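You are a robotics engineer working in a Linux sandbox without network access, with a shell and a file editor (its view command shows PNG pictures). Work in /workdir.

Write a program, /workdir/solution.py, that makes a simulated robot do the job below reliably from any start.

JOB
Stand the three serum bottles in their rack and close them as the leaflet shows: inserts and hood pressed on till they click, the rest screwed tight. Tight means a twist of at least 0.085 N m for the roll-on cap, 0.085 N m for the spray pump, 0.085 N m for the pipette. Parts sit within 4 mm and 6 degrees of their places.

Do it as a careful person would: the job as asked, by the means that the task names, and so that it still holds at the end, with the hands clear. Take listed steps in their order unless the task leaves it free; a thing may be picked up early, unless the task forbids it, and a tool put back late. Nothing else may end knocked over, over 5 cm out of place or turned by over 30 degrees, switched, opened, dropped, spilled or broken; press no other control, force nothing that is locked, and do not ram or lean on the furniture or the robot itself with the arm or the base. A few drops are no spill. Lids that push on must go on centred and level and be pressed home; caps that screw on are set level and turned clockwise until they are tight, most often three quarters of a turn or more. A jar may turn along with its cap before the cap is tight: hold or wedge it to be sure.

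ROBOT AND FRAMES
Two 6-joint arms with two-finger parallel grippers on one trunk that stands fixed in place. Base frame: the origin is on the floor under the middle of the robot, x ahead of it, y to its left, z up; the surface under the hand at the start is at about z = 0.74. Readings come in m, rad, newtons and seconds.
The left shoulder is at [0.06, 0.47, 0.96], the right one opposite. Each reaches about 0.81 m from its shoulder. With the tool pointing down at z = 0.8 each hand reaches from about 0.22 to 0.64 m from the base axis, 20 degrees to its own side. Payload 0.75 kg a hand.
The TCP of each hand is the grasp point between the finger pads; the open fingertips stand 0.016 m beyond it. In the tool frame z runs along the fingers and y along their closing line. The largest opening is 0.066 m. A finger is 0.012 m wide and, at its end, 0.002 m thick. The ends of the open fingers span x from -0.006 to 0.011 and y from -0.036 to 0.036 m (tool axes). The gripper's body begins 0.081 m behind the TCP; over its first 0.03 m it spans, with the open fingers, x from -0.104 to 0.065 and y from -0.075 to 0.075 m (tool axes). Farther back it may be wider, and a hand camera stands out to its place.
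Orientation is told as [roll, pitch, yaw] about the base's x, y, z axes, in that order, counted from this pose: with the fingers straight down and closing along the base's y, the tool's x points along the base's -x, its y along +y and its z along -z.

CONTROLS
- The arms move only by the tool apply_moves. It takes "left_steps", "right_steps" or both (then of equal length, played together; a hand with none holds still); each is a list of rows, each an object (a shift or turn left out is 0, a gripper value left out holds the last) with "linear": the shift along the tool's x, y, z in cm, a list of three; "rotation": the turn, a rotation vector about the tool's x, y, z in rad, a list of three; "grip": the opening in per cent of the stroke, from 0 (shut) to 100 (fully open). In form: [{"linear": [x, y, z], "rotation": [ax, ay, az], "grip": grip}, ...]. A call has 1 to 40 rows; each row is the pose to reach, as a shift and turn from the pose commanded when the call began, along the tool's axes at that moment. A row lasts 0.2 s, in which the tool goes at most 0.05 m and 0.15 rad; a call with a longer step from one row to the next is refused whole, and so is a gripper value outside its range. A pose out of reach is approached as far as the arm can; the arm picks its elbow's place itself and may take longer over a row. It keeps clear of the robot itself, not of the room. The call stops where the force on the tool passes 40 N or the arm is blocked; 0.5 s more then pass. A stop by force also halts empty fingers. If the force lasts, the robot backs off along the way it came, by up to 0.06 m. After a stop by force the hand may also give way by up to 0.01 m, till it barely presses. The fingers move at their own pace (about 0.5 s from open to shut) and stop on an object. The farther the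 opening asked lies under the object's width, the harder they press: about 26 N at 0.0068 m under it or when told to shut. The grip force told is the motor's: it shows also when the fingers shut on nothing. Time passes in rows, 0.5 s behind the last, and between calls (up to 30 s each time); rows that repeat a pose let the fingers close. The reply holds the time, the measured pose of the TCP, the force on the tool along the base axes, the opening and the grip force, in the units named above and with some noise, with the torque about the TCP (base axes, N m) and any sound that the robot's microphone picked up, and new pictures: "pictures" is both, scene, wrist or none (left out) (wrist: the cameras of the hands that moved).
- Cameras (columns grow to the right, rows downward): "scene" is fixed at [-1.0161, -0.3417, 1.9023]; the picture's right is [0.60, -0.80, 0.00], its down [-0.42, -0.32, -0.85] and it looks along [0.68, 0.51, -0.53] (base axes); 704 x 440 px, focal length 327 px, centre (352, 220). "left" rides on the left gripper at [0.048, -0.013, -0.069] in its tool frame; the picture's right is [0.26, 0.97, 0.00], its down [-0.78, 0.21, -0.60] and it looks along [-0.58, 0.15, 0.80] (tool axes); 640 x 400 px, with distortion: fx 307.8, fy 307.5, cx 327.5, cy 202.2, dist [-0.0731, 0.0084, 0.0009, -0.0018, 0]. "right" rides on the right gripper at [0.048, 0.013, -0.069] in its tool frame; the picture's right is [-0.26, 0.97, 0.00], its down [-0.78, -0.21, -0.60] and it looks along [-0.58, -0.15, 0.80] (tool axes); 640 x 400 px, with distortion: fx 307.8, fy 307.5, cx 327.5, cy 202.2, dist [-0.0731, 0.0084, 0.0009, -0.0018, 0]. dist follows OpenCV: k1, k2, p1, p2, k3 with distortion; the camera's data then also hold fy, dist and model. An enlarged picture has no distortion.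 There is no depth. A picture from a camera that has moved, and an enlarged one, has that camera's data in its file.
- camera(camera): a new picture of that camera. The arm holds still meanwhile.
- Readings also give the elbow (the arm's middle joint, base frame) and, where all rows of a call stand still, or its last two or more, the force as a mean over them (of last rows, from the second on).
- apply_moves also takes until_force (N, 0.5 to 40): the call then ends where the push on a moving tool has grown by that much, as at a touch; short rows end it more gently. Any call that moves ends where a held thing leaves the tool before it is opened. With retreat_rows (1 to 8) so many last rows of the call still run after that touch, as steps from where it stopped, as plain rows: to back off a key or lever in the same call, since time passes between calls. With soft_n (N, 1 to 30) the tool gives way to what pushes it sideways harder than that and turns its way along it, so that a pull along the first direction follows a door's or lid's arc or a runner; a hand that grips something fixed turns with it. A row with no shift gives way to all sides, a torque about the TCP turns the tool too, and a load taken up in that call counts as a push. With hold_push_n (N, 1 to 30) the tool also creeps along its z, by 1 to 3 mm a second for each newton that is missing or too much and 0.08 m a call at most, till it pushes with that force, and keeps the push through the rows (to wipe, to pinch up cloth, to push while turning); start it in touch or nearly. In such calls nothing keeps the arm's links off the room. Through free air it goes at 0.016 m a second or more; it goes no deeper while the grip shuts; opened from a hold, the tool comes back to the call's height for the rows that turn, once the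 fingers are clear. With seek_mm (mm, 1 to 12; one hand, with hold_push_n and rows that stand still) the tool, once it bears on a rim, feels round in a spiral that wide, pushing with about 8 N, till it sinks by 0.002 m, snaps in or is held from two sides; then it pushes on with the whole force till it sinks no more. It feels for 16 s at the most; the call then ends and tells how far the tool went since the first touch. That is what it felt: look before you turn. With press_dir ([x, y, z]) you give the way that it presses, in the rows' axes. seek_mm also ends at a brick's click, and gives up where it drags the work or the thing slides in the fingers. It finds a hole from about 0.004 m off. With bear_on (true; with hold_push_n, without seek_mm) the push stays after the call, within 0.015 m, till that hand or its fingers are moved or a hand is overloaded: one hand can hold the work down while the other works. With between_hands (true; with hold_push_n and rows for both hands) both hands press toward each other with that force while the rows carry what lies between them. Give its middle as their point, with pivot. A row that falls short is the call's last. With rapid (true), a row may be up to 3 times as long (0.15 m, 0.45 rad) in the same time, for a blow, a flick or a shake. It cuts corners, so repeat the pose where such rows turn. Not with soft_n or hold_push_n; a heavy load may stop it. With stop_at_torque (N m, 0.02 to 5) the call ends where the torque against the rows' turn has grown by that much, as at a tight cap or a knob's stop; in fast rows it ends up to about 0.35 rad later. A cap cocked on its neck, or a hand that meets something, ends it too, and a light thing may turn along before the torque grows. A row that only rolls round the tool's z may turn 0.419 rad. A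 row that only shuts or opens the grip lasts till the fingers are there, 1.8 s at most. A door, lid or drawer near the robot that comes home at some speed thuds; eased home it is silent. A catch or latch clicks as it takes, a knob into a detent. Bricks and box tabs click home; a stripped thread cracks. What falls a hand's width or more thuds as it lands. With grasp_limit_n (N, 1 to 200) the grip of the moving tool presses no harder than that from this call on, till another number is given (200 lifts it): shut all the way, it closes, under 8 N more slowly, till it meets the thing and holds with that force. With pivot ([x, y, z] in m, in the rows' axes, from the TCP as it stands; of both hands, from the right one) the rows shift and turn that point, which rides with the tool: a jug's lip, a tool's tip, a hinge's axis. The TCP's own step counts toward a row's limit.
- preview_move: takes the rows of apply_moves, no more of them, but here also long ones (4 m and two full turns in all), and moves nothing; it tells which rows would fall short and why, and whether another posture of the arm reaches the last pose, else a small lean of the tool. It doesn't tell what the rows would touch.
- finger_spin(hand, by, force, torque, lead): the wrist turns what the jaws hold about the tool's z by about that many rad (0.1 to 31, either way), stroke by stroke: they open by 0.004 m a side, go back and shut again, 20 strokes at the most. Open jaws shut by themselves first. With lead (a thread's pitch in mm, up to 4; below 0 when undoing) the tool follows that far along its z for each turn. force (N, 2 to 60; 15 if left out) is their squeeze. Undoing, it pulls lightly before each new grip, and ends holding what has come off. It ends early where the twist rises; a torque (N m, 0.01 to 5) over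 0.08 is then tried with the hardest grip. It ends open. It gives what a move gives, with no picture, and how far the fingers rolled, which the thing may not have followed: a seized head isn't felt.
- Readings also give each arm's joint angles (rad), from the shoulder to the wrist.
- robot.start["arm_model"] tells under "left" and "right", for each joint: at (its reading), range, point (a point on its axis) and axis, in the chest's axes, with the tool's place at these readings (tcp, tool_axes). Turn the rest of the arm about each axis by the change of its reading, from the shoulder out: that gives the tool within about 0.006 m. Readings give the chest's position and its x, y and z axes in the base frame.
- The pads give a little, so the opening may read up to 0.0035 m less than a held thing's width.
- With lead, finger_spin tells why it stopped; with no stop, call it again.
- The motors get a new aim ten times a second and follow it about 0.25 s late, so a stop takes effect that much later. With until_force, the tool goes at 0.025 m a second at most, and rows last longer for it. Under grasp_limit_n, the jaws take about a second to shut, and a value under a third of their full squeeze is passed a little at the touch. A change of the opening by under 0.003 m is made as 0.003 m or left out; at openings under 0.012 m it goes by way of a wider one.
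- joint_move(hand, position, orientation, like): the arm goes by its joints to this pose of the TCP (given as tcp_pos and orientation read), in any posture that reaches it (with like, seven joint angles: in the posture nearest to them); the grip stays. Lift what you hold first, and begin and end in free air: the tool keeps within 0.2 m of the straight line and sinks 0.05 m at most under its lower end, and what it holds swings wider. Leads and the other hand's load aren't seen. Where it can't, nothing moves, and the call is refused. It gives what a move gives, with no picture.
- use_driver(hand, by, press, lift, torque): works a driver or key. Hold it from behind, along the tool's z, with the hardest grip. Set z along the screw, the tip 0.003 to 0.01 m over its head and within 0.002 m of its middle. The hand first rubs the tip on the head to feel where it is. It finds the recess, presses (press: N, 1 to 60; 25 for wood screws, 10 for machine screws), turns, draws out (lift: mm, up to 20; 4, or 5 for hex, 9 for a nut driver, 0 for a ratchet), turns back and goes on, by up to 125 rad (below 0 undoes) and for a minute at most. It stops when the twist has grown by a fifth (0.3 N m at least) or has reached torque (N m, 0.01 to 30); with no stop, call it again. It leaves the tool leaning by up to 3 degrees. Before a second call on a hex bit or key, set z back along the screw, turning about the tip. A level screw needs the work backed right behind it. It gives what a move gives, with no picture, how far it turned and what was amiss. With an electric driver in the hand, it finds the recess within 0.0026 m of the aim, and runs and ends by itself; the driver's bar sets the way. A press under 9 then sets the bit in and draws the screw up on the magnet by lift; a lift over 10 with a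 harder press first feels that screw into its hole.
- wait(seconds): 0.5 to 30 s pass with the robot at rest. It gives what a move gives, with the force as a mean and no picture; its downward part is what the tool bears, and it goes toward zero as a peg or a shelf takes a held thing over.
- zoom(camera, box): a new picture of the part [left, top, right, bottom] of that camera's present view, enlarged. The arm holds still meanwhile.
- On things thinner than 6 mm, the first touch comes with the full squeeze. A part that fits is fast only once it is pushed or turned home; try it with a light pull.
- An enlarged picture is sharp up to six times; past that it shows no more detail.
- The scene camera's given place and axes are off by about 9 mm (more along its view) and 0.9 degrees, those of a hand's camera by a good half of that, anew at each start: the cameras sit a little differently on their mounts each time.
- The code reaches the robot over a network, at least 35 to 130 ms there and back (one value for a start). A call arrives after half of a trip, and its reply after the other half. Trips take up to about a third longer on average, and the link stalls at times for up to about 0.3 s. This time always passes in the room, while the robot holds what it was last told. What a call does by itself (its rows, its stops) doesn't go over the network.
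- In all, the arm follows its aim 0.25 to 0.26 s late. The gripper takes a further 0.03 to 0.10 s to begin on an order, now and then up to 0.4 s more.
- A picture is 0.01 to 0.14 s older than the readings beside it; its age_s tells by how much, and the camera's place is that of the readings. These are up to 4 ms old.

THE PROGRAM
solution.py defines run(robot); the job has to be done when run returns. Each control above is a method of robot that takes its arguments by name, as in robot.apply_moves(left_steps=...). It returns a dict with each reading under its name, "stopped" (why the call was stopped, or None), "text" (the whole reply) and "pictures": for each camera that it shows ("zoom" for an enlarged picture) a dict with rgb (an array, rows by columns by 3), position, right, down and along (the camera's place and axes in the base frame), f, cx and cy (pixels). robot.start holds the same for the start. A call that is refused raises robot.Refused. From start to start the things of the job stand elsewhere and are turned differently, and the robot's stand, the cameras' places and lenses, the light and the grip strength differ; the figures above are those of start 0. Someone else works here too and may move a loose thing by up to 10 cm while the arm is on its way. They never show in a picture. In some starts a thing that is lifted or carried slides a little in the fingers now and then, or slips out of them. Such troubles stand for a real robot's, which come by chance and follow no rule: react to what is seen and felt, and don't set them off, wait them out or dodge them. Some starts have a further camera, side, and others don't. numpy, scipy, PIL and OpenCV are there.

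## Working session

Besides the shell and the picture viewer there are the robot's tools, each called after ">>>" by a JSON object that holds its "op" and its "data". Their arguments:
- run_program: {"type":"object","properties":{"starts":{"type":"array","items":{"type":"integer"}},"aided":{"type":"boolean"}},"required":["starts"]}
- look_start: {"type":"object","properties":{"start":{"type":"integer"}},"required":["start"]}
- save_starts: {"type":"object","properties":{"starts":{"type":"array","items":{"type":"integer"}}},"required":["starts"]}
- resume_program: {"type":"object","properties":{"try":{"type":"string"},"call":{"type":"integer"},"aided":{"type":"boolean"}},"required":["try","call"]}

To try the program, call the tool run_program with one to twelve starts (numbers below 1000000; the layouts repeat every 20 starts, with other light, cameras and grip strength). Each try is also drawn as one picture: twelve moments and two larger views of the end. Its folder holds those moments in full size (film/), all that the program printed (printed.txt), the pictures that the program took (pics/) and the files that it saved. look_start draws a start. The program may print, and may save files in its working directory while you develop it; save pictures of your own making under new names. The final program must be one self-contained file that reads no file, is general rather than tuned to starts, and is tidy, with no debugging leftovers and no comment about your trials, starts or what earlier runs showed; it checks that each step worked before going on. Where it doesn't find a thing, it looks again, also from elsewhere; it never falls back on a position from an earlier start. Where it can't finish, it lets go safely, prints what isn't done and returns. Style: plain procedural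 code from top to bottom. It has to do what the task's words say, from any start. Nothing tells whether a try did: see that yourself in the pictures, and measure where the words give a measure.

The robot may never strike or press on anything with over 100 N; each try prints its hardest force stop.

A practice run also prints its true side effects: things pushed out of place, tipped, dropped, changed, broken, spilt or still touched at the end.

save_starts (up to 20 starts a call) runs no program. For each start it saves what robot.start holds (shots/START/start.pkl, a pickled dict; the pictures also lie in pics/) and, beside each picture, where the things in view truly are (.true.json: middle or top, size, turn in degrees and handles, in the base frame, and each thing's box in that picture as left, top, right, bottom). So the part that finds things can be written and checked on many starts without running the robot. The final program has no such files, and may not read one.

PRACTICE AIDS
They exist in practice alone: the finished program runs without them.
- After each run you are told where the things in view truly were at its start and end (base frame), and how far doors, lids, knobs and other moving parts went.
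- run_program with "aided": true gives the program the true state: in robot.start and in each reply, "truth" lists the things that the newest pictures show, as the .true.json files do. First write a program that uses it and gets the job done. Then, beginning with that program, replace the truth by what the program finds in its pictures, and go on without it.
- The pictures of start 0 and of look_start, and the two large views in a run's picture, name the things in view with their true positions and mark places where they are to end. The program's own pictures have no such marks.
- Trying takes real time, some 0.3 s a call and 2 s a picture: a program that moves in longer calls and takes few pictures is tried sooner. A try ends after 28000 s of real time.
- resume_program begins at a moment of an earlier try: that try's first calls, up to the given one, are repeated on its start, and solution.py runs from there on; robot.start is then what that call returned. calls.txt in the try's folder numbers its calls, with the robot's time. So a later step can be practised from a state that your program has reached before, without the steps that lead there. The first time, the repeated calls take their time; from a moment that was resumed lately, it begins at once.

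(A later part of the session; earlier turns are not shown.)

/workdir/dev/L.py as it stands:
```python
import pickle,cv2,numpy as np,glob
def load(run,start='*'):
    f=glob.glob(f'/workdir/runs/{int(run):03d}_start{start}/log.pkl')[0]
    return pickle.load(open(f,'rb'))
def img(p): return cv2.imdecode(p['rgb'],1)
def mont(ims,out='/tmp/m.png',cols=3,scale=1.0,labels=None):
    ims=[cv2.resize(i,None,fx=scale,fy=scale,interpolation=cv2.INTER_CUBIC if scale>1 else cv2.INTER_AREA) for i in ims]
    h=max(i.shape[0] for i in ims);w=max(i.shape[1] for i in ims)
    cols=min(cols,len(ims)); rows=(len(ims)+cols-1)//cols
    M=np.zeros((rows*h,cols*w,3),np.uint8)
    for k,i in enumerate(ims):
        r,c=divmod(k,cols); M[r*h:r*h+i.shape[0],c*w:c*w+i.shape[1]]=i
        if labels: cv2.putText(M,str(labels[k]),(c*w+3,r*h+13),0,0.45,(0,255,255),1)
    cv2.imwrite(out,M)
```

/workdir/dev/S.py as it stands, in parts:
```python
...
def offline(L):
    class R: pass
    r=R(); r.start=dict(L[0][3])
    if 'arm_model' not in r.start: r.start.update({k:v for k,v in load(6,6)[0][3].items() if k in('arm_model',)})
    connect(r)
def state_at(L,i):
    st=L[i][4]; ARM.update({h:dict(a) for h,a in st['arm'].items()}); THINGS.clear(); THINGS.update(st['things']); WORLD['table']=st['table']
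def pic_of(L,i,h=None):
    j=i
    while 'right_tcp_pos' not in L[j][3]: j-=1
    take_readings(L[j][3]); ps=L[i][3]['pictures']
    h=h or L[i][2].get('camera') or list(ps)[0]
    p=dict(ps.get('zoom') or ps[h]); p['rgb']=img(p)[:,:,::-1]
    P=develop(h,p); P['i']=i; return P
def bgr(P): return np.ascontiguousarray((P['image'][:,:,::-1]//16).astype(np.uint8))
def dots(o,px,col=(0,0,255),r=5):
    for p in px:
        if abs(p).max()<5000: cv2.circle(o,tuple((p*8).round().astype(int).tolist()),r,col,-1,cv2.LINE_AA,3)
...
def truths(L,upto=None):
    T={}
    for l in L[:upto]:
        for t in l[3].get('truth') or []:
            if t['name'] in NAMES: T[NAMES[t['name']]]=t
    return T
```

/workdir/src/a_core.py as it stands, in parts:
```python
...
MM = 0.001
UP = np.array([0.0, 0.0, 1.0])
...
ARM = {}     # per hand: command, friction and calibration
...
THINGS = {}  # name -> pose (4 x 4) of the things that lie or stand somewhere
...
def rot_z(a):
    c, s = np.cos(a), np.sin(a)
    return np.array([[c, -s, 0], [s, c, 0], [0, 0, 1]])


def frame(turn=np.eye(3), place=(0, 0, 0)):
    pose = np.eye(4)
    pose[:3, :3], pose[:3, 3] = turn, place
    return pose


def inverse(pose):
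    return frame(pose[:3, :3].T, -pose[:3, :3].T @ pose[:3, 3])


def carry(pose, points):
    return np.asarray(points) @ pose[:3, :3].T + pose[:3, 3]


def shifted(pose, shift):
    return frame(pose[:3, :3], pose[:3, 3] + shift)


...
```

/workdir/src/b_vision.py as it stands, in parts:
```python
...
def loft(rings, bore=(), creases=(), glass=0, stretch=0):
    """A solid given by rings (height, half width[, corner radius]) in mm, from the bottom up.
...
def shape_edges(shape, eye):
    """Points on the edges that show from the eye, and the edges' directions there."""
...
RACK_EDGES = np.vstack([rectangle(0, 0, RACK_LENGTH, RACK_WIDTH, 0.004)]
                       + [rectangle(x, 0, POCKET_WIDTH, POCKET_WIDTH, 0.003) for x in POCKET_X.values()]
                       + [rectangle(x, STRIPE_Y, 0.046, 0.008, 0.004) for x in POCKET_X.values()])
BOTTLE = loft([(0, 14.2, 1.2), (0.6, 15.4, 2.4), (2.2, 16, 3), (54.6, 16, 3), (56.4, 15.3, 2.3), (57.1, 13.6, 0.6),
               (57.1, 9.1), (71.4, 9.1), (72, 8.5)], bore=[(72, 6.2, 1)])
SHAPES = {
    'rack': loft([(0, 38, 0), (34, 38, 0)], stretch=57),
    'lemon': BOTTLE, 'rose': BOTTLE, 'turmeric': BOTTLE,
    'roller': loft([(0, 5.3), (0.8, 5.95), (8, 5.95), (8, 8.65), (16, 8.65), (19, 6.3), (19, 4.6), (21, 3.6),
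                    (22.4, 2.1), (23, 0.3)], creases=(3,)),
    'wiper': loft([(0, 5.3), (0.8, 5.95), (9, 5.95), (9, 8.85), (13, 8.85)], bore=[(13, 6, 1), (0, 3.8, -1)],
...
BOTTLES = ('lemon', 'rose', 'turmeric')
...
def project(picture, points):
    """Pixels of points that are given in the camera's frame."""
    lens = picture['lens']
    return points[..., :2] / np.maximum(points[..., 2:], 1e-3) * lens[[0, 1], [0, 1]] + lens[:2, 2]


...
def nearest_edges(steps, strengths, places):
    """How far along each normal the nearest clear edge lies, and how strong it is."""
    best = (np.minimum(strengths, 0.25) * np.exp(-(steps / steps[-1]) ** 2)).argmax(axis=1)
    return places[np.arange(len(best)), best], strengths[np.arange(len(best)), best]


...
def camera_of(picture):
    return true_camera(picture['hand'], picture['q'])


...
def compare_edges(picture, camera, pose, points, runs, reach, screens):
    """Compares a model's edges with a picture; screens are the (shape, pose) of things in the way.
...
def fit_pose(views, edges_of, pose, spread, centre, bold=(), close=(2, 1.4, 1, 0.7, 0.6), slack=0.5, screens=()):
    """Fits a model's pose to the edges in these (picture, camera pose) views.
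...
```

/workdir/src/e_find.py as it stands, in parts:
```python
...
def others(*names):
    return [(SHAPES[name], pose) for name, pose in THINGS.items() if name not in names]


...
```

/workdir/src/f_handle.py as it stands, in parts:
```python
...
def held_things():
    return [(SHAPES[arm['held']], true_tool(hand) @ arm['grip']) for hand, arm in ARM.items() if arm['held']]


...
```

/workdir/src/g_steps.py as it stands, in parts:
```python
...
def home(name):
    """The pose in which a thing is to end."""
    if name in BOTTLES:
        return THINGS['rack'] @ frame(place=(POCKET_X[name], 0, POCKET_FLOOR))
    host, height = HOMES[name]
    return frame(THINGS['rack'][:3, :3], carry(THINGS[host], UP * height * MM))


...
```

>>> {"op": "resume_program", "data": {"try": "028_start3", "call": 737, "aided": true}}

```text
start 3: the program ran to its end; ended at 2082 s after 403 calls; force stops 0; side effects: none; picture: runs/029_start3/film.png
truly, at the start (base frame, m): bottle rack middle [0.478, -0.208, 0.757], turned 93.0 degrees; lemon serum bottle middle [0.358, -0.113, 0.776], turned -57.0 degrees; rose serum bottle middle [0.343, -0.046, 0.776], turned 147.0 degrees; turmeric serum bottle middle [0.489, 0.075, 0.776], turned -34.0 degrees; roller ball middle [0.572, -0.126, 0.749], turned -150.0 degrees; roll-on cap middle [0.574, -0.216, 0.753], turned 67.0 degrees; spray pump middle [0.378, -0.24, 0.753], turned -82.0 degrees; pump hood middle [0.416, -0.043, 0.753], turned 93.0 degrees; neck wiper middle [0.398, 0.108, 0.746], turned 178.0 degrees; pipette middle [0.494, -0.012, 0.753], turned -115.0 degrees; honey pot middle [0.35, 0.165, 0.766], turned -90.0 degrees; flour pot middle [0.44, 0.165, 0.763], turned -90.0 degrees; pipette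 block middle [0.46, -0.34, 0.766], turned -90.0 degrees; juice beaker middle [0.35, 0.245, 0.765], turned -90.0 degrees; cork stopper middle [0.525, 0.165, 0.75], turned -90.0 degrees; strainer middle [0.45, 0.245, 0.75], turned -90.0 degrees
truly, at the end (base frame, m): bottle rack middle [0.478, -0.208, 0.757], turned 93.0 degrees; lemon serum bottle middle [0.481, -0.268, 0.788], turned 180.0 degrees; rose serum bottle middle [0.478, -0.208, 0.788], turned -179.0 degrees; turmeric serum bottle middle [0.475, -0.148, 0.788], turned 0.0 degrees; roll-on cap middle [0.481, -0.268, 0.827], turned -53.0 degrees; spray pump middle [0.478, -0.208, 0.807], turned 114.0 degrees; pump hood middle [0.478, -0.208, 0.841], turned 81.0 degrees; pipette middle [0.475, -0.148, 0.811], turned 127.0 degrees; pipette block middle [0.46, -0.34, 0.766], turned -90.0 degrees; serum leaflet middle [0.743, -0.124, 0.873], turned -84.0 degrees; flour pot middle [0.44, 0.165, 0.763], turned -90.0 degrees; cork stopper middle [0.525, 0.165, 0.75], turned -90.0 degrees; stirring spoon middle [0.331, 0.54, 0.761], turned -90.0 degrees; cut lemon middle [0.325, 0.35, 0.757], turned -90.0 degrees; honey pot middle [0.35, 0.165, 0.766], turned -90.0 degrees; spoon rest middle [0.33, 0.545, 0.747], turned -90.0 degrees
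007
#218 grip 0.99 [3.0,0.0,7.3]
#218 rack 0.81 [0.0,0.1,-0.2,-1.0,-1.2,1.6]
#219 bottle 1.00 [1.4,0.5,-1.9]
#223 settle 0.0005
#229 left 2.68 [-2.8,-2.2,8.6]
#229 down z 852.75 F [-2.8,-2.2,8.6] T [-2.0,6.0,3.0] w 0.0218 lag [-0.0,14.0,8.0,1.0,-4.0,-1.0] hood@[478, -208, 841] y81 t0 
#233 free z 897.58 F [-0.5,-0.1,-1.0] T [10.0,-9.0,-2.0] w 0.0348 lag [-0.0,1.0,-3.0,3.0,3.0,0.0] hood@[478, -208, 841] y81 t0 rose@[478, -208, 788] y-179 t0 
#236 rack 0.80 [0.2,-0.0,0.1,0.2,-0.3,-0.2]
#237 bottle 0.99 [1.5,0.5,-1.6]
#239 rack 0.80 [-0.1,-0.2,0.3,1.4,-0.3,-1.5]
#240 bottle 1.00 [1.6,0.7,-1.6]
#244 touch 4.58
#254 push 35  hood@[478, -208, 841] y81 t1
False
#257 end z 897.01 F [-0.0,-0.2,0.2] T [-9.0,11.0,2.0] w 0.0059 lag [1.0,1.0,0.0,1.0,-2.0,3.0] hood@[478, -208, 841] y81 t0 pump@[478, -208, 807] y114 t0 
saved 257
#267 direct pipette 2.31 right 65.00
#271 approach pipette 0.88 [519.0,31.0,751.6]
#273 approach pipette 0.89 [518.8,30.8,751.8]
#275 settle 0.0004
#279 held 0.0238 0.87 [-0.3,0.1,-0.4,-0.3,-1.7,0.9]
#282 grip 0.87 [3.7,0.0,8.9]
#282 rack 0.78 [-0.5,0.3,0.3,-2.9,1.7,2.9]
#283 bottle 0.96 [1.3,1.1,-2.4]
#286 grip 0.88 [3.7,0.0,8.9]
#286 rack 0.79 [-0.0,-0.1,0.3,-2.1,1.3,-3.0]
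#287 bottle 0.97 [1.4,1.0,-2.5]
#288 settle 0.0004
#290 grip 0.88 [3.7,0.0,8.9]
#290 rack 0.72 [0.2,-0.2,-0.3,-1.6,0.6,1.5]
#291 bottle 0.99 [1.5,0.7,-2.5]
#303 settle 0.0004
#310 left 9.29 [2.5,0.3,12.0]
#310 down z 827.67 F [2.5,0.3,12.0] T [-43.0,-29.0,1.0] w 0.0238 lag [3.0,23.0,6.0,43.0,-12.0,13.0] pipette@[476, -148, 817] y129 t0 
#314 free z 846.10 F [0.0,-0.1,-0.9] T [3.0,4.0,11.0] w 0.0368 lag [-1.0,-1.0,-1.0,1.0,0.0,1.0] pipette@[476, -147, 817] y129 t0 turmeric@[476, -147, 788] y3 t0 
saved 314
#314 strokes right 0.0000 3.10
#317 rack 0.73 [0.5,0.4,-1.8,1.0,-1.6,5.9]
#318 bottle 1.00 [1.1,1.3,-2.3]
#320 rack 0.77 [0.1,0.0,0.1,1.4,-1.1,1.8]
#321 bottle 0.87 [1.8,0.9,-3.7]
#335 stroke 3.10 7 7 2 2 3 4 4 5 pipette@[475, -148, 815] y-48 t0 88] y0 t0
#348 stroke 6.20 5 2 3 0 5 7 1 -2 pipette@[475, -148, 814] y135 t0 88] y0 t0
#362 stroke 9.30 2 7 1 -1 3 7 7 5 pipette@[475, -148, 812] y-42 t0 88] y0 t0
#376 stroke 12.40 1 2 2 -1 3 3 5 14 pipette@[475, -148, 811] y142 t0 88] y0 t0
#397 prove [9, 18, 11, 15, 14, 15, 16, 16, 16, 15, 20, 19, 25, 20, 24, 24] pipette@[475, -148, 811] y126 t0 88] y0 t0
True
#403 end z 867.22 F [6.1,4.9,-0.4] T [-5.0,12.0,1.0] w 0.0371 lag [-0.0,-1.0,1.0,0.0,-0.0,-3.0] pipette@[475, -148, 811] y127 t0 turmeric@[475, -148, 788] y0 t0 
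saved 403
```

```bash
cd /workdir; grep -v -E "approach|settle| rack " runs/029_start3/printed.txt | cut -c1-200 | head -48
```

```text
#9 direct pump 3.25 right -60.00
#9 relay 2.84 right [359.3,-471.0,752.6] -0.0483
#21 held 0.0241 0.84 [0.4,-0.1,-0.1,0.1,0.9,-1.7]
#40 direct pump 2.13 right -45.00
#51 held 0.0238 0.93 [0.1,-0.0,-0.3,1.3,-3.8,-2.2]
#54 grip 0.91 [2.7,-0.1,8.6]
#55 bottle 0.0000 [0.0,-0.0,-0.0]
#58 grip 0.88 [2.3,-0.2,9.0]
#59 bottle 0.0000 [0.0,-0.0,-0.0]
#66 grip 0.86 [2.2,-0.2,8.9]
#67 bottle 0.43 [1.1,0.8,-0.2]
#87 left 5.85 [2.0,-0.1,11.7]
#87 down z 833.84 F [2.0,-0.1,11.7] T [-37.0,-5.0,3.0] w 0.0238 lag [9.0,17.0,12.0,33.0,-12.0,12.0] pump@[478, -208, 813] y115 t1 
#91 free z 868.44 F [-4.0,-4.5,-0.5] T [12.0,1.0,8.0] w 0.0368 lag [0.0,1.0,2.0,1.0,-3.0,3.0] pump@[478, -207, 813] y115 t0 rose@[478, -207, 788] y-177 t0 
saved 91
#91 strokes right 0.0000 3.10
#96 bottle 0.94 [0.3,0.8,-0.6]
#99 bottle 0.95 [0.4,1.1,-1.0]
#111 stroke 3.10 0 -4 -1 -3 6 5 7 1 pump@[478, -208, 812] y-62 t0 ] y180 t0
#125 stroke 6.20 3 3 2 6 3 3 3 6 pump@[478, -208, 810] y122 t0 ] y180 t0
#140 stroke 9.30 -2 4 8 -2 -2 6 4 -4 pump@[478, -208, 809] y-56 t0  y-180 t0
#155 stroke 12.40 -0 7 6 4 9 4 3 18 pump@[478, -208, 807] y129 t0 ] y180 t0
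#176 prove [15, 16, 18, 17, 13, 15, 23, 17, 16, 16, 18, 20, 22, 19, 21, 24] pump@[478, -208, 807] y112 t0 ] y180 t0
True
#182 end z 868.71 F [1.1,0.2,-0.7] T [5.0,2.0,5.0] w 0.0369 lag [1.0,1.0,-1.0,-2.0,-1.0,-1.0] pump@[478, -208, 807] y113 t0 rose@[478, -208, 788] y180 t0 
saved 182
#191 direct hood 0.0411 right -0.0000
#203 held 0.0218 0.97 [-0.4,0.0,0.1,2.8,2.6,-0.2]
#206 grip 0.98 [3.0,0.0,7.3]
#207 bottle 1.00 [1.1,0.7,-1.3]
#210 grip 0.97 [3.0,0.0,7.3]
#211 bottle 1.00 [1.3,0.6,-1.7]
#218 grip 0.99 [3.0,0.0,7.3]
#219 bottle 1.00 [1.4,0.5,-1.9]
#229 left 2.68 [-2.8,-2.2,8.6]
#229 down z 852.75 F [-2.8,-2.2,8.6] T [-2.0,6.0,3.0] w 0.0218 lag [-0.0,14.0,8.0,1.0,-4.0,-1.0] hood@[478, -208, 841] y81 t0 
#233 free z 897.58 F [-0.5,-0.1,-1.0] T [10.0,-9.0,-2.0] w 0.0348 lag [-0.0,1.0,-3.0,3.0,3.0,0.0] hood@[478, -208, 841] y81 t0 rose@[478, -208, 788] y-179 t0 
#237 bottle 0.99 [1.5,0.5,-1.6]
#240 bottle 1.00 [1.6,0.7,-1.6]
#244 touch 4.58
#254 push 35  hood@[478, -208, 841] y81 t1
False
#257 end z 897.01 F [-0.0,-0.2,0.2] T [-9.0,11.0,2.0] w 0.0059 lag [1.0,1.0,0.0,1.0,-2.0,3.0] hood@[478, -208, 841] y81 t0 pump@[478, -208, 807] y114 t0 
saved 257
#267 direct pipette 2.31 right 65.00
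#279 held 0.0238 0.87 [-0.3,0.1,-0.4,-0.3,-1.7,0.9]
#282 grip 0.87 [3.7,0.0,8.9]
#283 bottle 0.96 [1.3,1.1,-2.4]
```

```bash
cd /workdir/dev; python3 - <<'EOF'
from S import *
L=load(29,3)
for i,l in enumerate(L):
    if l[3].get('heard') or l[3].get('stopped'): print(i,l[1],l[3].get('heard'),l[3].get('stopped'))
T=truths(L)
for n in ('hood','pump','pipette','cap','rose'): print({k:v for k,v in T[n].items() if k not in('handles',)})
EOF
python3 g5.py 29 3 hood pump 222 257 | cut -c1-150 | head -40
```

```text
227 main/xput/set_on/lower/slide/follow snap None
{'name': 'pump hood', 'centre': [0.478, -0.208, 0.841], 'size': [0.023, 0.023, 0.026], 'yaw': 81.0, 'tilt': 0, 'foot_top_z': [0.828, 0.855]}
{'name': 'spray pump', 'centre': [0.478, -0.208, 0.807], 'size': [0.025, 0.025, 0.086], 'yaw': 114.0, 'tilt': 0, 'foot_top_z': [0.764, 0.85]}
{'name': 'pipette', 'centre': [0.475, -0.148, 0.811], 'size': [0.025, 0.025, 0.094], 'yaw': 127.0, 'tilt': 0, 'foot_top_z': [0.764, 0.857]}
{'name': 'roll-on cap', 'centre': [0.481, -0.268, 0.827], 'size': [0.025, 0.025, 0.034], 'yaw': -53.0, 'tilt': 0, 'foot_top_z': [0.81, 0.844]}
{'name': 'rose serum bottle', 'centre': [0.478, -0.208, 0.788], 'size': [0.032, 0.032, 0.072], 'yaw': -179.0, 'tilt': 0, 'foot_top_z': [0.752, 0.824]}
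222 n/lower/slide/follow @[479, -208, 851] y81 t1 @[478, -208, 807] y113 t0 [0.4,-0.5,76.5] [3.1,1.7,-1.5] w21.8 
223 n/lower/slide/follow @[478, -208, 847] y81 t1 @[478, -208, 807] y113 t0 [-0.5,-0.0,72.5] [1.9,0.8,0.6] w21.8 
224 n/lower/slide/follow @[478, -208, 843] y81 t1 @[478, -208, 807] y113 t0 [-0.7,-0.1,68.1] [0.2,0.0,-0.7] w21.8 
225 n/lower/slide/follow @[479, -208, 843] y81 t1 @[478, -208, 807] y113 t0 [0.3,-0.1,67.9] [-3.2,-2.1,3.6] w21.8 
226 n/lower/slide/follow @[479, -207, 842] y81 t1 @[478, -208, 807] y113 t0 [0.3,0.1,67.7] [-0.9,0.2,7.4] w21.8 
227 n/lower/slide/follow @[478, -208, 841] y81 t0 @[478, -208, 807] y114 t0 [-0.5,-0.2,66.6] [-5.0,-2.9,2.0] w21.8 heard: snap
228 n/lower/slide/follow @[478, -208, 841] y81 t0 @[478, -208, 807] y114 t0 [-0.3,0.0,66.7] [-5.3,-3.6,3.1] w21.8 
229 n/lower/slide/follow @[478, -208, 841] y81 t0 @[478, -208, 807] y114 t0  [-2.8,-2.2,8.6] w21.8 
230 n/xput/let_go/follow @[478, -208, 841] y81 t0 @[478, -208, 807] y114 t0  [-0.6,-0.5,2.0] w21.8 
231 t/let_go/set_fingers @[478, -208, 841] y81 t0 @[478, -208, 807] y114 t0  [-0.5,-0.6,-0.8] w34.8 
232 /let_go/slide/follow @[478, -208, 841] y81 t0 @[478, -208, 807] y114 t0  [0.8,-0.1,-1.5] w34.8 
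233 main/xput/look @[478, -208, 841] y81 t0 @[478, -208, 807] y114 t0  [-0.5,-0.1,-1.0] w34.8 
234 in/press/set_fingers @[478, -208, 841] y81 t0 @[478, -208, 807] y114 t0  [-0.4,-0.5,-0.8] w5.9 
235 ome_to/travel/follow @[478, -208, 841] y81 t0 @[478, -208, 807] y114 t0  [-4.6,-2.7,-1.2] w5.9 
236 n/press/come_to/look @[478, -208, 841] y81 t0 @[478, -208, 807] y114 t0  [-4.8,-3.0,-1.6] w5.9 
238 come_to/slide/follow @[478, -208, 841] y81 t0 @[478, -208, 807] y114 t0  [0.0,0.5,-1.0] w5.9 
239 n/press/come_to/look @[478, -208, 841] y81 t0 @[478, -208, 807] y114 t0  [0.1,0.1,-0.5] w5.9 
241 come_to/slide/follow @[478, -208, 841] y81 t0 @[478, -208, 807] y114 t0  [3.5,2.7,-0.9] w5.9 
242 /settle/slide/follow @[478, -208, 841] y81 t0 @[478, -208, 807] y114 t0  [2.0,0.5,-0.5] w5.9 
243 s/lower/slide/follow @[478, -208, 841] y81 t0 @[478, -208, 807] y114 t0  [4.0,2.3,0.3] w5.9 
244 s/lower/slide/follow @[479, -207, 841] y81 t1 @[478, -207, 807] y114 t0  [0.0,0.5,5.3] w5.9 
245 main/press/follow @[478, -208, 841] y81 t0 @[478, -208, 807] y114 t0  [-0.7,-0.8,6.3] w5.9 
246 main/press/follow @[478, -208, 841] y81 t0 @[478, -208, 807] y114 t0  [2.0,1.2,10.9] w5.9 
247 main/press/follow @[478, -208, 841] y81 t0 @[478, -208, 807] y114 t0  [0.9,-0.3,14.0] w5.9 
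248 main/press/follow @[478, -208, 841] y81 t0 @[478, -208, 807] y114 t0  [-1.6,-0.2,17.7] w5.9 
249 main/press/follow @[478, -208, 841] y81 t0 @[478, -208, 807] y114 t0  [1.6,1.1,20.0] w5.9 
250 main/press/follow @[478, -208, 841] y81 t1 @[478, -208, 807] y114 t1  [-3.0,-1.9,20.1] w5.9 
251 main/press/follow @[478, -208, 841] y81 t1 @[478, -208, 807] y114 t0  [-0.8,-2.0,25.7] w5.9 
252 main/press/follow @[478, -208, 841] y81 t0 @[478, -208, 807] y114 t0  [3.8,1.5,32.6] w5.9 
253 main/press/follow @[478, -208, 841] y81 t1 @[478, -208, 807] y114 t0  [1.3,1.2,32.1] w5.9 
254 main/press/follow @[478, -208, 841] y81 t1 @[478, -208, 807] y114 t0  [1.9,1.1,36.1] w5.9 
255 main/press/follow @[478, -208, 841] y81 t0 @[478, -208, 807] y114 t0  [0.5,0.7,2.0] w5.9 
256 n/press/slide/follow @[478, -208, 841] y81 t0 @[478, -208, 807] y114 t0  [0.3,0.4,0.5] w5.9 
257 main/look @[478, -208, 841] y81 t0 @[478, -208, 807] y114 t0  [-0.0,-0.2,0.2] w5.9 
```

View /tmp/m.png

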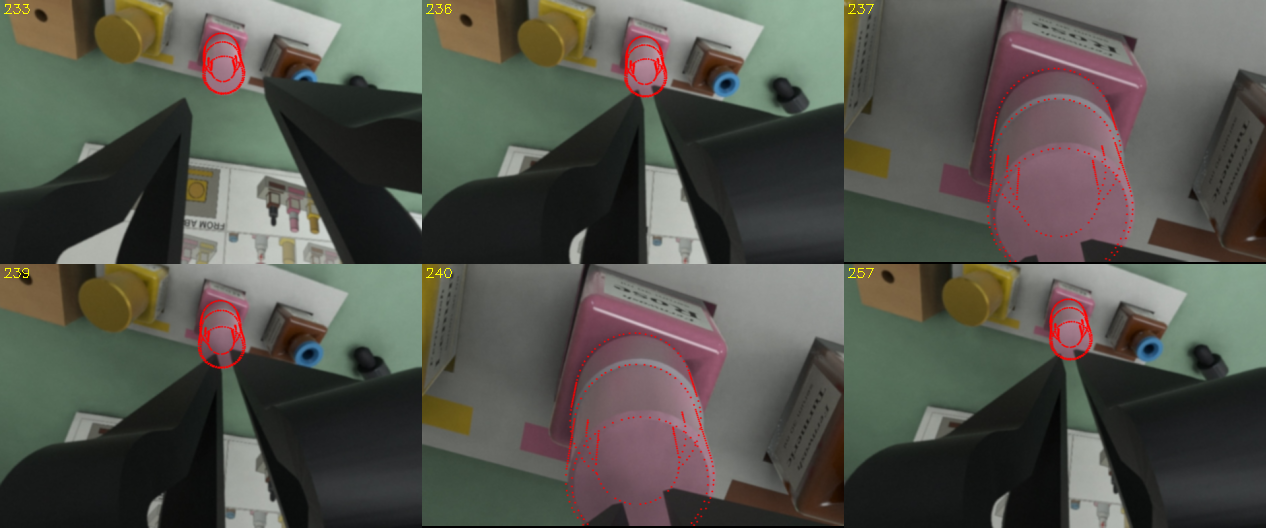

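```bash
cd /workdir; cd dev; cat > g6.py <<'EOF'
from S import *
ims=[]
for run,idx,b in ((29,96,'rose'),(29,283,'turmeric'),(22,29,'turmeric'),(24,66,'lemon')):
    L=load(run,3); offline(L); state_at(L,idx); p=pic_of(L,idx,'right'); o=bgr(p)
    pose=home(b); pose=pose@frame(rot_z(0))
    C=inverse(camera_of(p))@pose; dots(o,project(p,carry(C,shape_edges(BOTTLE,inverse(C)[:3,3])[0])),r=8)
    C=inverse(camera_of(p))@THINGS['rack']; dots(o,project(p,carry(C,RACK_EDGES[:,:3])),(0,255,0),r=12)
    ims.append(o)
mont(ims,cols=2,scale=1.1)
EOF
python3 g6.py
```

```text
(no output)
```

View /tmp/m.png

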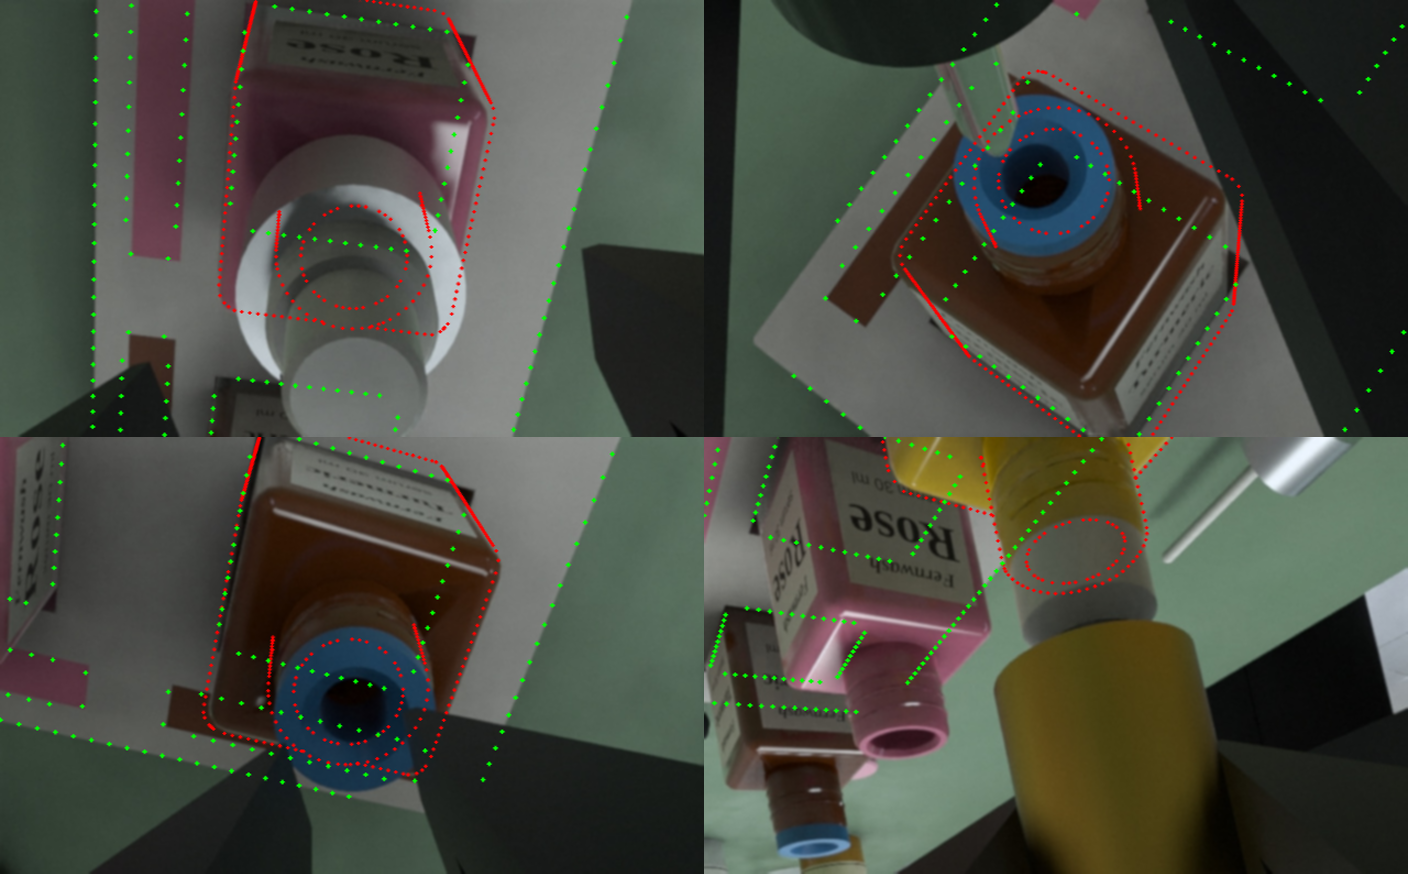

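```bash
cd /workdir/dev; cat > g7.py <<'EOF'
from S import *
import S
cases=[]
for run in (22,24,25,28,29):
    L=load(run,3); offline(L)
    for i,l in enumerate(L):
        if l[0]=='zoom' and 'refit_rack' in l[1]:
            state_at(L,i); p=pic_of(L,i,'right'); cam=camera_of(p)
            b=min(BOTTLES,key=lambda b:np.linalg.norm(project(p,carry(inverse(cam),carry(THINGS[b],UP*.062)))-(320,200)))
            cases.append((p,cam,b,home(b),others(b)+held_things(),{h:dict(a) for h,a in ARM.items()},(run,i)))
print(len(cases))
def make(w,c,h,r,n,t):
    rings=[(0,w-1.8,1.2),(0.6,w-0.6,c-0.6),(2.2,w,c)]+[(h-r+r*np.sin(a),w-r+r*np.cos(a),max(c-r+r*np.cos(a),0.3)) for a in np.radians([0,30,60,90])]+[(h,n),(t-0.6,n),(t,n-0.6)]
    return loft(rings,bore=[(t,6.2,1)])
def score(B,show=False):
    tot=[];dz=[]
    for p,cam,b,pose,scr,arm,tag in cases[::2]:
        ARM.update(arm)
        P,sh=fit_pose([(p,cam)],lambda e:shape_edges(B,e),pose,[.002,.002,.002,.004,.004,.03],UP*.06,bold=(),close=(2.5,1.8,1.2,.8,.6,.5),slack=0,screens=scr)
        f=compare_edges(p,cam,P,*shape_edges(B,carry(inverse(P),cam[:3,3])),5,scr)
        if not f or sh<0.5: continue
        m,s=nearest_edges(*f[2]); tot.append(np.mean(np.minimum(np.abs(m[s>0.025]),2.5))); d=(carry(P,UP*.072)-carry(pose,UP*.072))*1000; dz.append(d[2])
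        if show: print(tag,b,'%.2f %.2f'%(sh,tot[-1]),d.round(1),'view z %.2f'%cam[2,2])
    return np.mean(tot),np.mean(dz),len(tot)
print('old',score(BOTTLE,True))
x=np.array([16,3,57.1,2.5,9.1,72.]); best=score(make(*x)); print(x,best)
for it in range(2):
  for k,d in ((1,.5),(3,.5),(2,.5),(0,.15),(4,.12)):
    for s in (1,-1):
        while True:
            y=x.copy(); y[k]+=s*d/(1+it); v=score(make(*y))
            if v[0]<best[0]: x,best=y,v; print(x,best)
            else: break
score(make(*x),True)
EOF
time python3 g7.py 2>&1 | cut -c1-130
```

```text
26
(22, 4) lemon 0.94 0.75 [ 0.3  1.  -0.9] view z -0.80
(22, 26) turmeric 0.96 1.10 [ 0.7  0.7 -1.4] view z -0.80
(24, 56) rose 0.89 0.79 [-1.3  1.9 -1.8] view z -0.05
(24, 66) rose 0.89 0.86 [-0.7  1.2 -1.4] view z -0.08
(25, 7) lemon 1.00 0.73 [ 1.8  1.3 -0.8] view z -0.80
(28, 8) lemon 1.00 0.35 [ 0.8  1.1 -1. ] view z -0.43
(29, 59) lemon 0.74 1.02 [ 0.8 -1.  -1.8] view z -0.09
(29, 96) rose 0.92 0.89 [ 0.2  1.2 -1.8] view z -0.81
(29, 207) rose 1.00 0.48 [ 1.2  0.7 -2.3] view z -0.79
(29, 219) rose 1.00 0.44 [ 1.3  0.5 -2.2] view z -0.79
(29, 240) rose 1.00 0.57 [ 1.4  0.8 -1.2] view z -0.80
(29, 287) turmeric 1.00 0.72 [ 1.6  0.7 -2.5] view z -0.85
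(29, 318) turmeric 1.00 0.70 [ 1.3  1.  -0.9] view z -0.81
old (np.float64(0.7243965845652709), np.float64(-1.5316704242946184), 13)
[16.   3.  57.1  2.5  9.1 72. ] (np.float64(0.7186046177824154), np.float64(-1.60018007168051), 13)
[16.   2.5 57.1  2.5  9.1 72. ] (np.float64(0.6989729929248638), np.float64(-1.9640171611765906), 13)
[16.   2.5 57.1  3.   9.1 72. ] (np.float64(0.6961111356354517), np.float64(-1.5777635179705565), 13)
[16.   2.5 56.6  3.   9.1 72. ] (np.float64(0.6946868505828998), np.float64(-1.1340313037105323), 13)
[16.15  2.5  56.6   3.    9.1  72.  ] (np.float64(0.6937630788402724), np.float64(-2.118510770455807), 13)
[16.3  2.5 56.6  3.   9.1 72. ] (np.float64(0.6918202472050521), np.float64(-3.156005248386047), 13)
[16.3   2.5  56.6   3.    9.22 72.  ] (np.float64(0.6738229143264817), np.float64(-3.2071794829680376), 13)
[16.3   2.5  56.6   3.    9.34 72.  ] (np.float64(0.6646588235957082), np.float64(-3.3145113993751942), 13)
[16.3   2.5  56.6   3.    9.46 72.  ] (np.float64(0.6518431748027012), np.float64(-3.3932874123644514), 13)
(22, 4) lemon 0.96 0.50 [ 1.1  1.1 -3.1] view z -0.80
(22, 26) turmeric 0.93 1.16 [ 1.8  1.3 -3.3] view z -0.80
(24, 56) rose 0.93 0.78 [-3.4  6.1 -3.6] view z -0.05
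(24, 66) rose 0.93 0.84 [-2.8  4.9 -2.9] view z -0.08
(25, 7) lemon 1.00 0.73 [ 3.   1.5 -2.2] view z -0.80
(28, 8) lemon 1.00 0.38 [ 2.5  0.9 -2.2] view z -0.43
(29, 59) lemon 0.81 1.09 [ 0.5 -1.4 -1.4] view z -0.09
(29, 96) rose 0.95 0.71 [-0.1  2.8 -3. ] view z -0.81
(29, 207) rose 0.99 0.33 [ 2.2  1.2 -5.2] view z -0.79
(29, 219) rose 1.00 0.28 [ 2.3  1.1 -4.7] view z -0.79
(29, 240) rose 0.90 0.47 [ 2.4  1.1 -2.6] view z -0.80
(29, 287) turmeric 0.99 0.52 [ 2.8 -0.1 -5.6] view z -0.85
(29, 318) turmeric 1.00 0.69 [ 0.6  2.4 -4.2] view z -0.81
real	0m19.432s
user	0m16.432s
sys	0m0.220s
```

```bash
cd /workdir/dev; cat > g8.py <<'EOF'
from S import *
for run,i,b,parts in ((22,4,'lemon',{'roller':65.5}),(22,7,'lemon',{'roller':65.5}),(22,26,'turmeric',{'wiper':64.5}),(22,29,'turmeric',{'wiper':64.5}),(24,60,'lemon',{'roller':64}),(24,66,'lemon',{'roller':64}),(25,4,'lemon',{'cap':64}),(25,7,'lemon',{'cap':64}),(28,8,'lemon',{'cap':64}),(29,96,'rose',{'pump':18}),(29,207,'rose',{'pump':12}),(29,237,'rose',{'hood':76}),(29,283,'turmeric',{'wiper':63}),(29,287,'turmeric',{'wiper':63}),(29,318,'turmeric',{'pipette':18})):
    L=load(run,3); offline(L); state_at(L,i); p=pic_of(L,i,'right'); cam=camera_of(p); out=''
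    for n,z in [(b,0)]+list(parts.items()):
        pose=shifted(home(b),UP*z*MM); sh=SHAPES[n]; top=UP*(0.066 if n==b else sh['middle'][2])
        scr=[(SHAPES[m],shifted(home(b),UP*zz*MM)) for m,zz in [(b,0)]+list(parts.items()) if m!=n]+held_things()
        P,s=fit_pose([(p,cam)],lambda e:shape_edges(sh,e),pose,[.003,.003,.003,.004,.004,.03*(n==b)],top,bold=(3,),close=(1.8,1.2,.8,.6,.4,.3),slack=0,screens=scr)
        out+=' %s %.2f %s'%(n,s,((carry(P,top)-carry(pose,top))*1000).round(1))
    print(run,i,'view',cam[:3,2].round(1),out)
EOF
python3 g8.py
```

```text
22 4 view [ 0.6  0.  -0.8]  lemon 0.83 [ 0.1  0.9 -0.5] roller 0.95 [-0.7  1.1  1.1]
22 7 view [ 0.6  0.  -0.8]  lemon 0.80 [ 0.4  0.9 -0.6] roller 1.00 [-0.3  1.1  1.2]
22 26 view [ 0.6  0.2 -0.8]  turmeric 0.87 [ 0.6  0.8 -1.4] wiper 0.96 [0.  0.3 0.1]
22 29 view [ 0.6  0.2 -0.8]  turmeric 0.89 [ 1.   1.1 -2.1] wiper 0.98 [ 0.2  0.5 -0.8]
24 60 view [-0.7  0.8 -0. ]  lemon 0.83 [-1.6  1.5 -1.9] roller 0.98 [-3.1  2.2 -0.7]
24 66 view [-0.7  0.8 -0.1]  lemon 1.00 [-1.2  1.3 -1.8] roller 0.70 [-3.   2.2 -0.9]
25 4 view [ 0.6  0.  -0.8]  lemon 0.99 [ 1.8  1.2 -0.1] cap 1.00 [0.4 1.1 1. ]
25 7 view [ 0.6  0.  -0.8]  lemon 0.96 [ 0.9  1.1 -1.2] cap 0.99 [0.5 0.9 0.8]
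28 8 view [ 0.9 -0.2 -0.4]  lemon 1.00 [ 0.8  1.1 -1.1] cap 1.00 [0.6 1.1 0.2]
29 96 view [-0.1  0.6 -0.8]  rose 0.84 [ 0.3  0.8 -1.5] pump 0.92 [0.2 0.8 0.5]
29 207 view [ 0.6  0.2 -0.8]  rose 0.88 [1.  0.3 0.6] pump 0.99 [0.6 0.5 0.4]
29 237 view [ 0.6  0.2 -0.8]  rose 0.90 [ 1.4  0.6 -0.5] hood 0.77 [-0.8 -0.2  1.6]
29 283 view [ 0.5 -0.2 -0.9]  turmeric 0.80 [ 2.2  0.7 -3.9] wiper 0.98 [ 0.9  1.1 -0.3]
29 287 view [ 0.5 -0.2 -0.9]  turmeric 0.88 [ 2.1  0.5 -3.6] wiper 0.98 [ 0.9  1.  -0.2]
29 318 view [-0.2  0.6 -0.8]  turmeric 0.85 [ 1.3  0.6 -0.1] pipette 0.93 [1.6 0.2 2.2]
```

```bash
cd /workdir/dev; cat > g7.py <<'EOF'
from S import *
cases=[]
for run,i,b,n,z in ((22,4,'lemon','roller',65.5),(22,7,'lemon','roller',65.5),(22,26,'turmeric','wiper',64.5),(22,29,'turmeric','wiper',64.5),(24,60,'lemon','roller',64),(25,4,'lemon','cap',64),(25,7,'lemon','cap',64),(28,8,'lemon','cap',64),(29,96,'rose','pump',18),(29,207,'rose','pump',12),(29,283,'turmeric','wiper',63),(29,287,'turmeric','wiper',63)):
    L=load(run,3); offline(L); state_at(L,i); p=pic_of(L,i,'right'); cam=camera_of(p); sh=SHAPES[n]
    P,s=fit_pose([(p,cam)],lambda e:shape_edges(sh,e),shifted(home(b),UP*z*MM),[.003,.003,.003,.002,.002,0],sh['middle'],bold=(3,),close=(1.8,1.2,.8,.6,.4,.3),slack=0,screens=[(BOTTLE,home(b))]+held_things())
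    cases.append((p,cam,b,P@frame(place=-UP*z*MM),[(sh,P),(SHAPES['rack'],THINGS['rack'])]+held_things(),{h:dict(a) for h,a in ARM.items()},(run,i)))
def make(w,c,h,r,n,t=72):
    rings=[(0,w-1.8,1.2),(0.6,w-0.6,c-0.6),(2.2,w,c)]+[(h-r+r*np.sin(a),w-r+r*np.cos(a),max(c-r+r*np.cos(a),0.3)) for a in np.radians([0,30,60,90])]+[(h,n),(t-0.6,n),(t,n-0.6)]
    return loft(rings,bore=[(t,6.2,1)])
def score(B,show=False):
    tot=[];dz=[]
    for p,cam,b,pose,scr,arm,tag in cases:
        ARM.update(arm)
        P,sh=fit_pose([(p,cam)],lambda e:shape_edges(B,e),pose,[.002,.002,.002,.002,.002,.03],UP*.06,bold=(),close=(2.5,1.8,1.2,.8,.6,.5),slack=0,screens=scr)
        f=compare_edges(p,cam,P,*shape_edges(B,carry(inverse(P),cam[:3,3])),5,scr)
        m,s=nearest_edges(*f[2]); tot.append(np.mean(np.minimum(np.abs(m[s>0.025]),2.5))); d=(carry(P,UP*.072)-carry(pose,UP*.072))*1000; dz.append(np.linalg.norm(d))
        if show: print(tag,b,'%.2f %.2f'%(sh,tot[-1]),d.round(1))
    return round(np.mean(tot)+0.5*np.mean(dz),3),round(np.mean(tot),3),round(np.mean(dz),3)
print('old',score(BOTTLE))
x=np.array([16,3,56,2.5,9.1]); best=score(make(*x)); print(x,best)
for it in range(3):
  for k,d in ((2,.4),(1,.5),(3,.5),(0,.12),(4,.12)):
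    for s in (1,-1):
        while True:
            y=x.copy(); y[k]+=s*d/(1+it); v=score(make(*y))
            if v[0]<best[0]: x,best=y,v
            else: break
  print(x,best)
score(make(*x),True)
EOF
time python3 g7.py 2>&1 | cut -c1-130
```

```text
old (np.float64(1.823), np.float64(0.788), np.float64(2.071))
[16.   3.  56.   2.5  9.1] (np.float64(1.344), np.float64(0.773), np.float64(1.144))
[16.   3.5 55.2  2.5  9.1] (np.float64(1.098), np.float64(0.812), np.float64(0.573))
[16.    3.75 55.2   2.5   9.1 ] (np.float64(1.076), np.float64(0.82), np.float64(0.511))
[16.    3.75 55.2   2.5   9.14] (np.float64(1.074), np.float64(0.812), np.float64(0.523))
(22, 4) lemon 0.99 1.06 [ 0.1 -0.6  0.3]
(22, 7) lemon 0.99 1.12 [ 0.3 -0.6  0.2]
(22, 26) turmeric 0.99 0.99 [-0.2  0.   0.7]
(22, 29) turmeric 1.00 0.67 [-0.2  0.2  0.6]
(24, 60) lemon 0.97 0.64 [-0.5  0.5 -0.2]
(25, 4) lemon 0.90 1.08 [ 0.  -0.1 -0.1]
(25, 7) lemon 1.00 1.01 [ 0.4 -0.   0.3]
(28, 8) lemon 0.99 0.44 [-0.9 -0.2  0.5]
(29, 96) rose 0.91 0.84 [-0.1  0.   0. ]
(29, 207) rose 1.00 0.65 [-0.  0. -0.]
(29, 283) turmeric 0.99 0.68 [ 0.  -0.1 -0.7]
(29, 287) turmeric 1.00 0.57 [-0.1 -0.  -0.2]
real	0m16.725s
user	0m15.019s
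sys	0m0.219s
```

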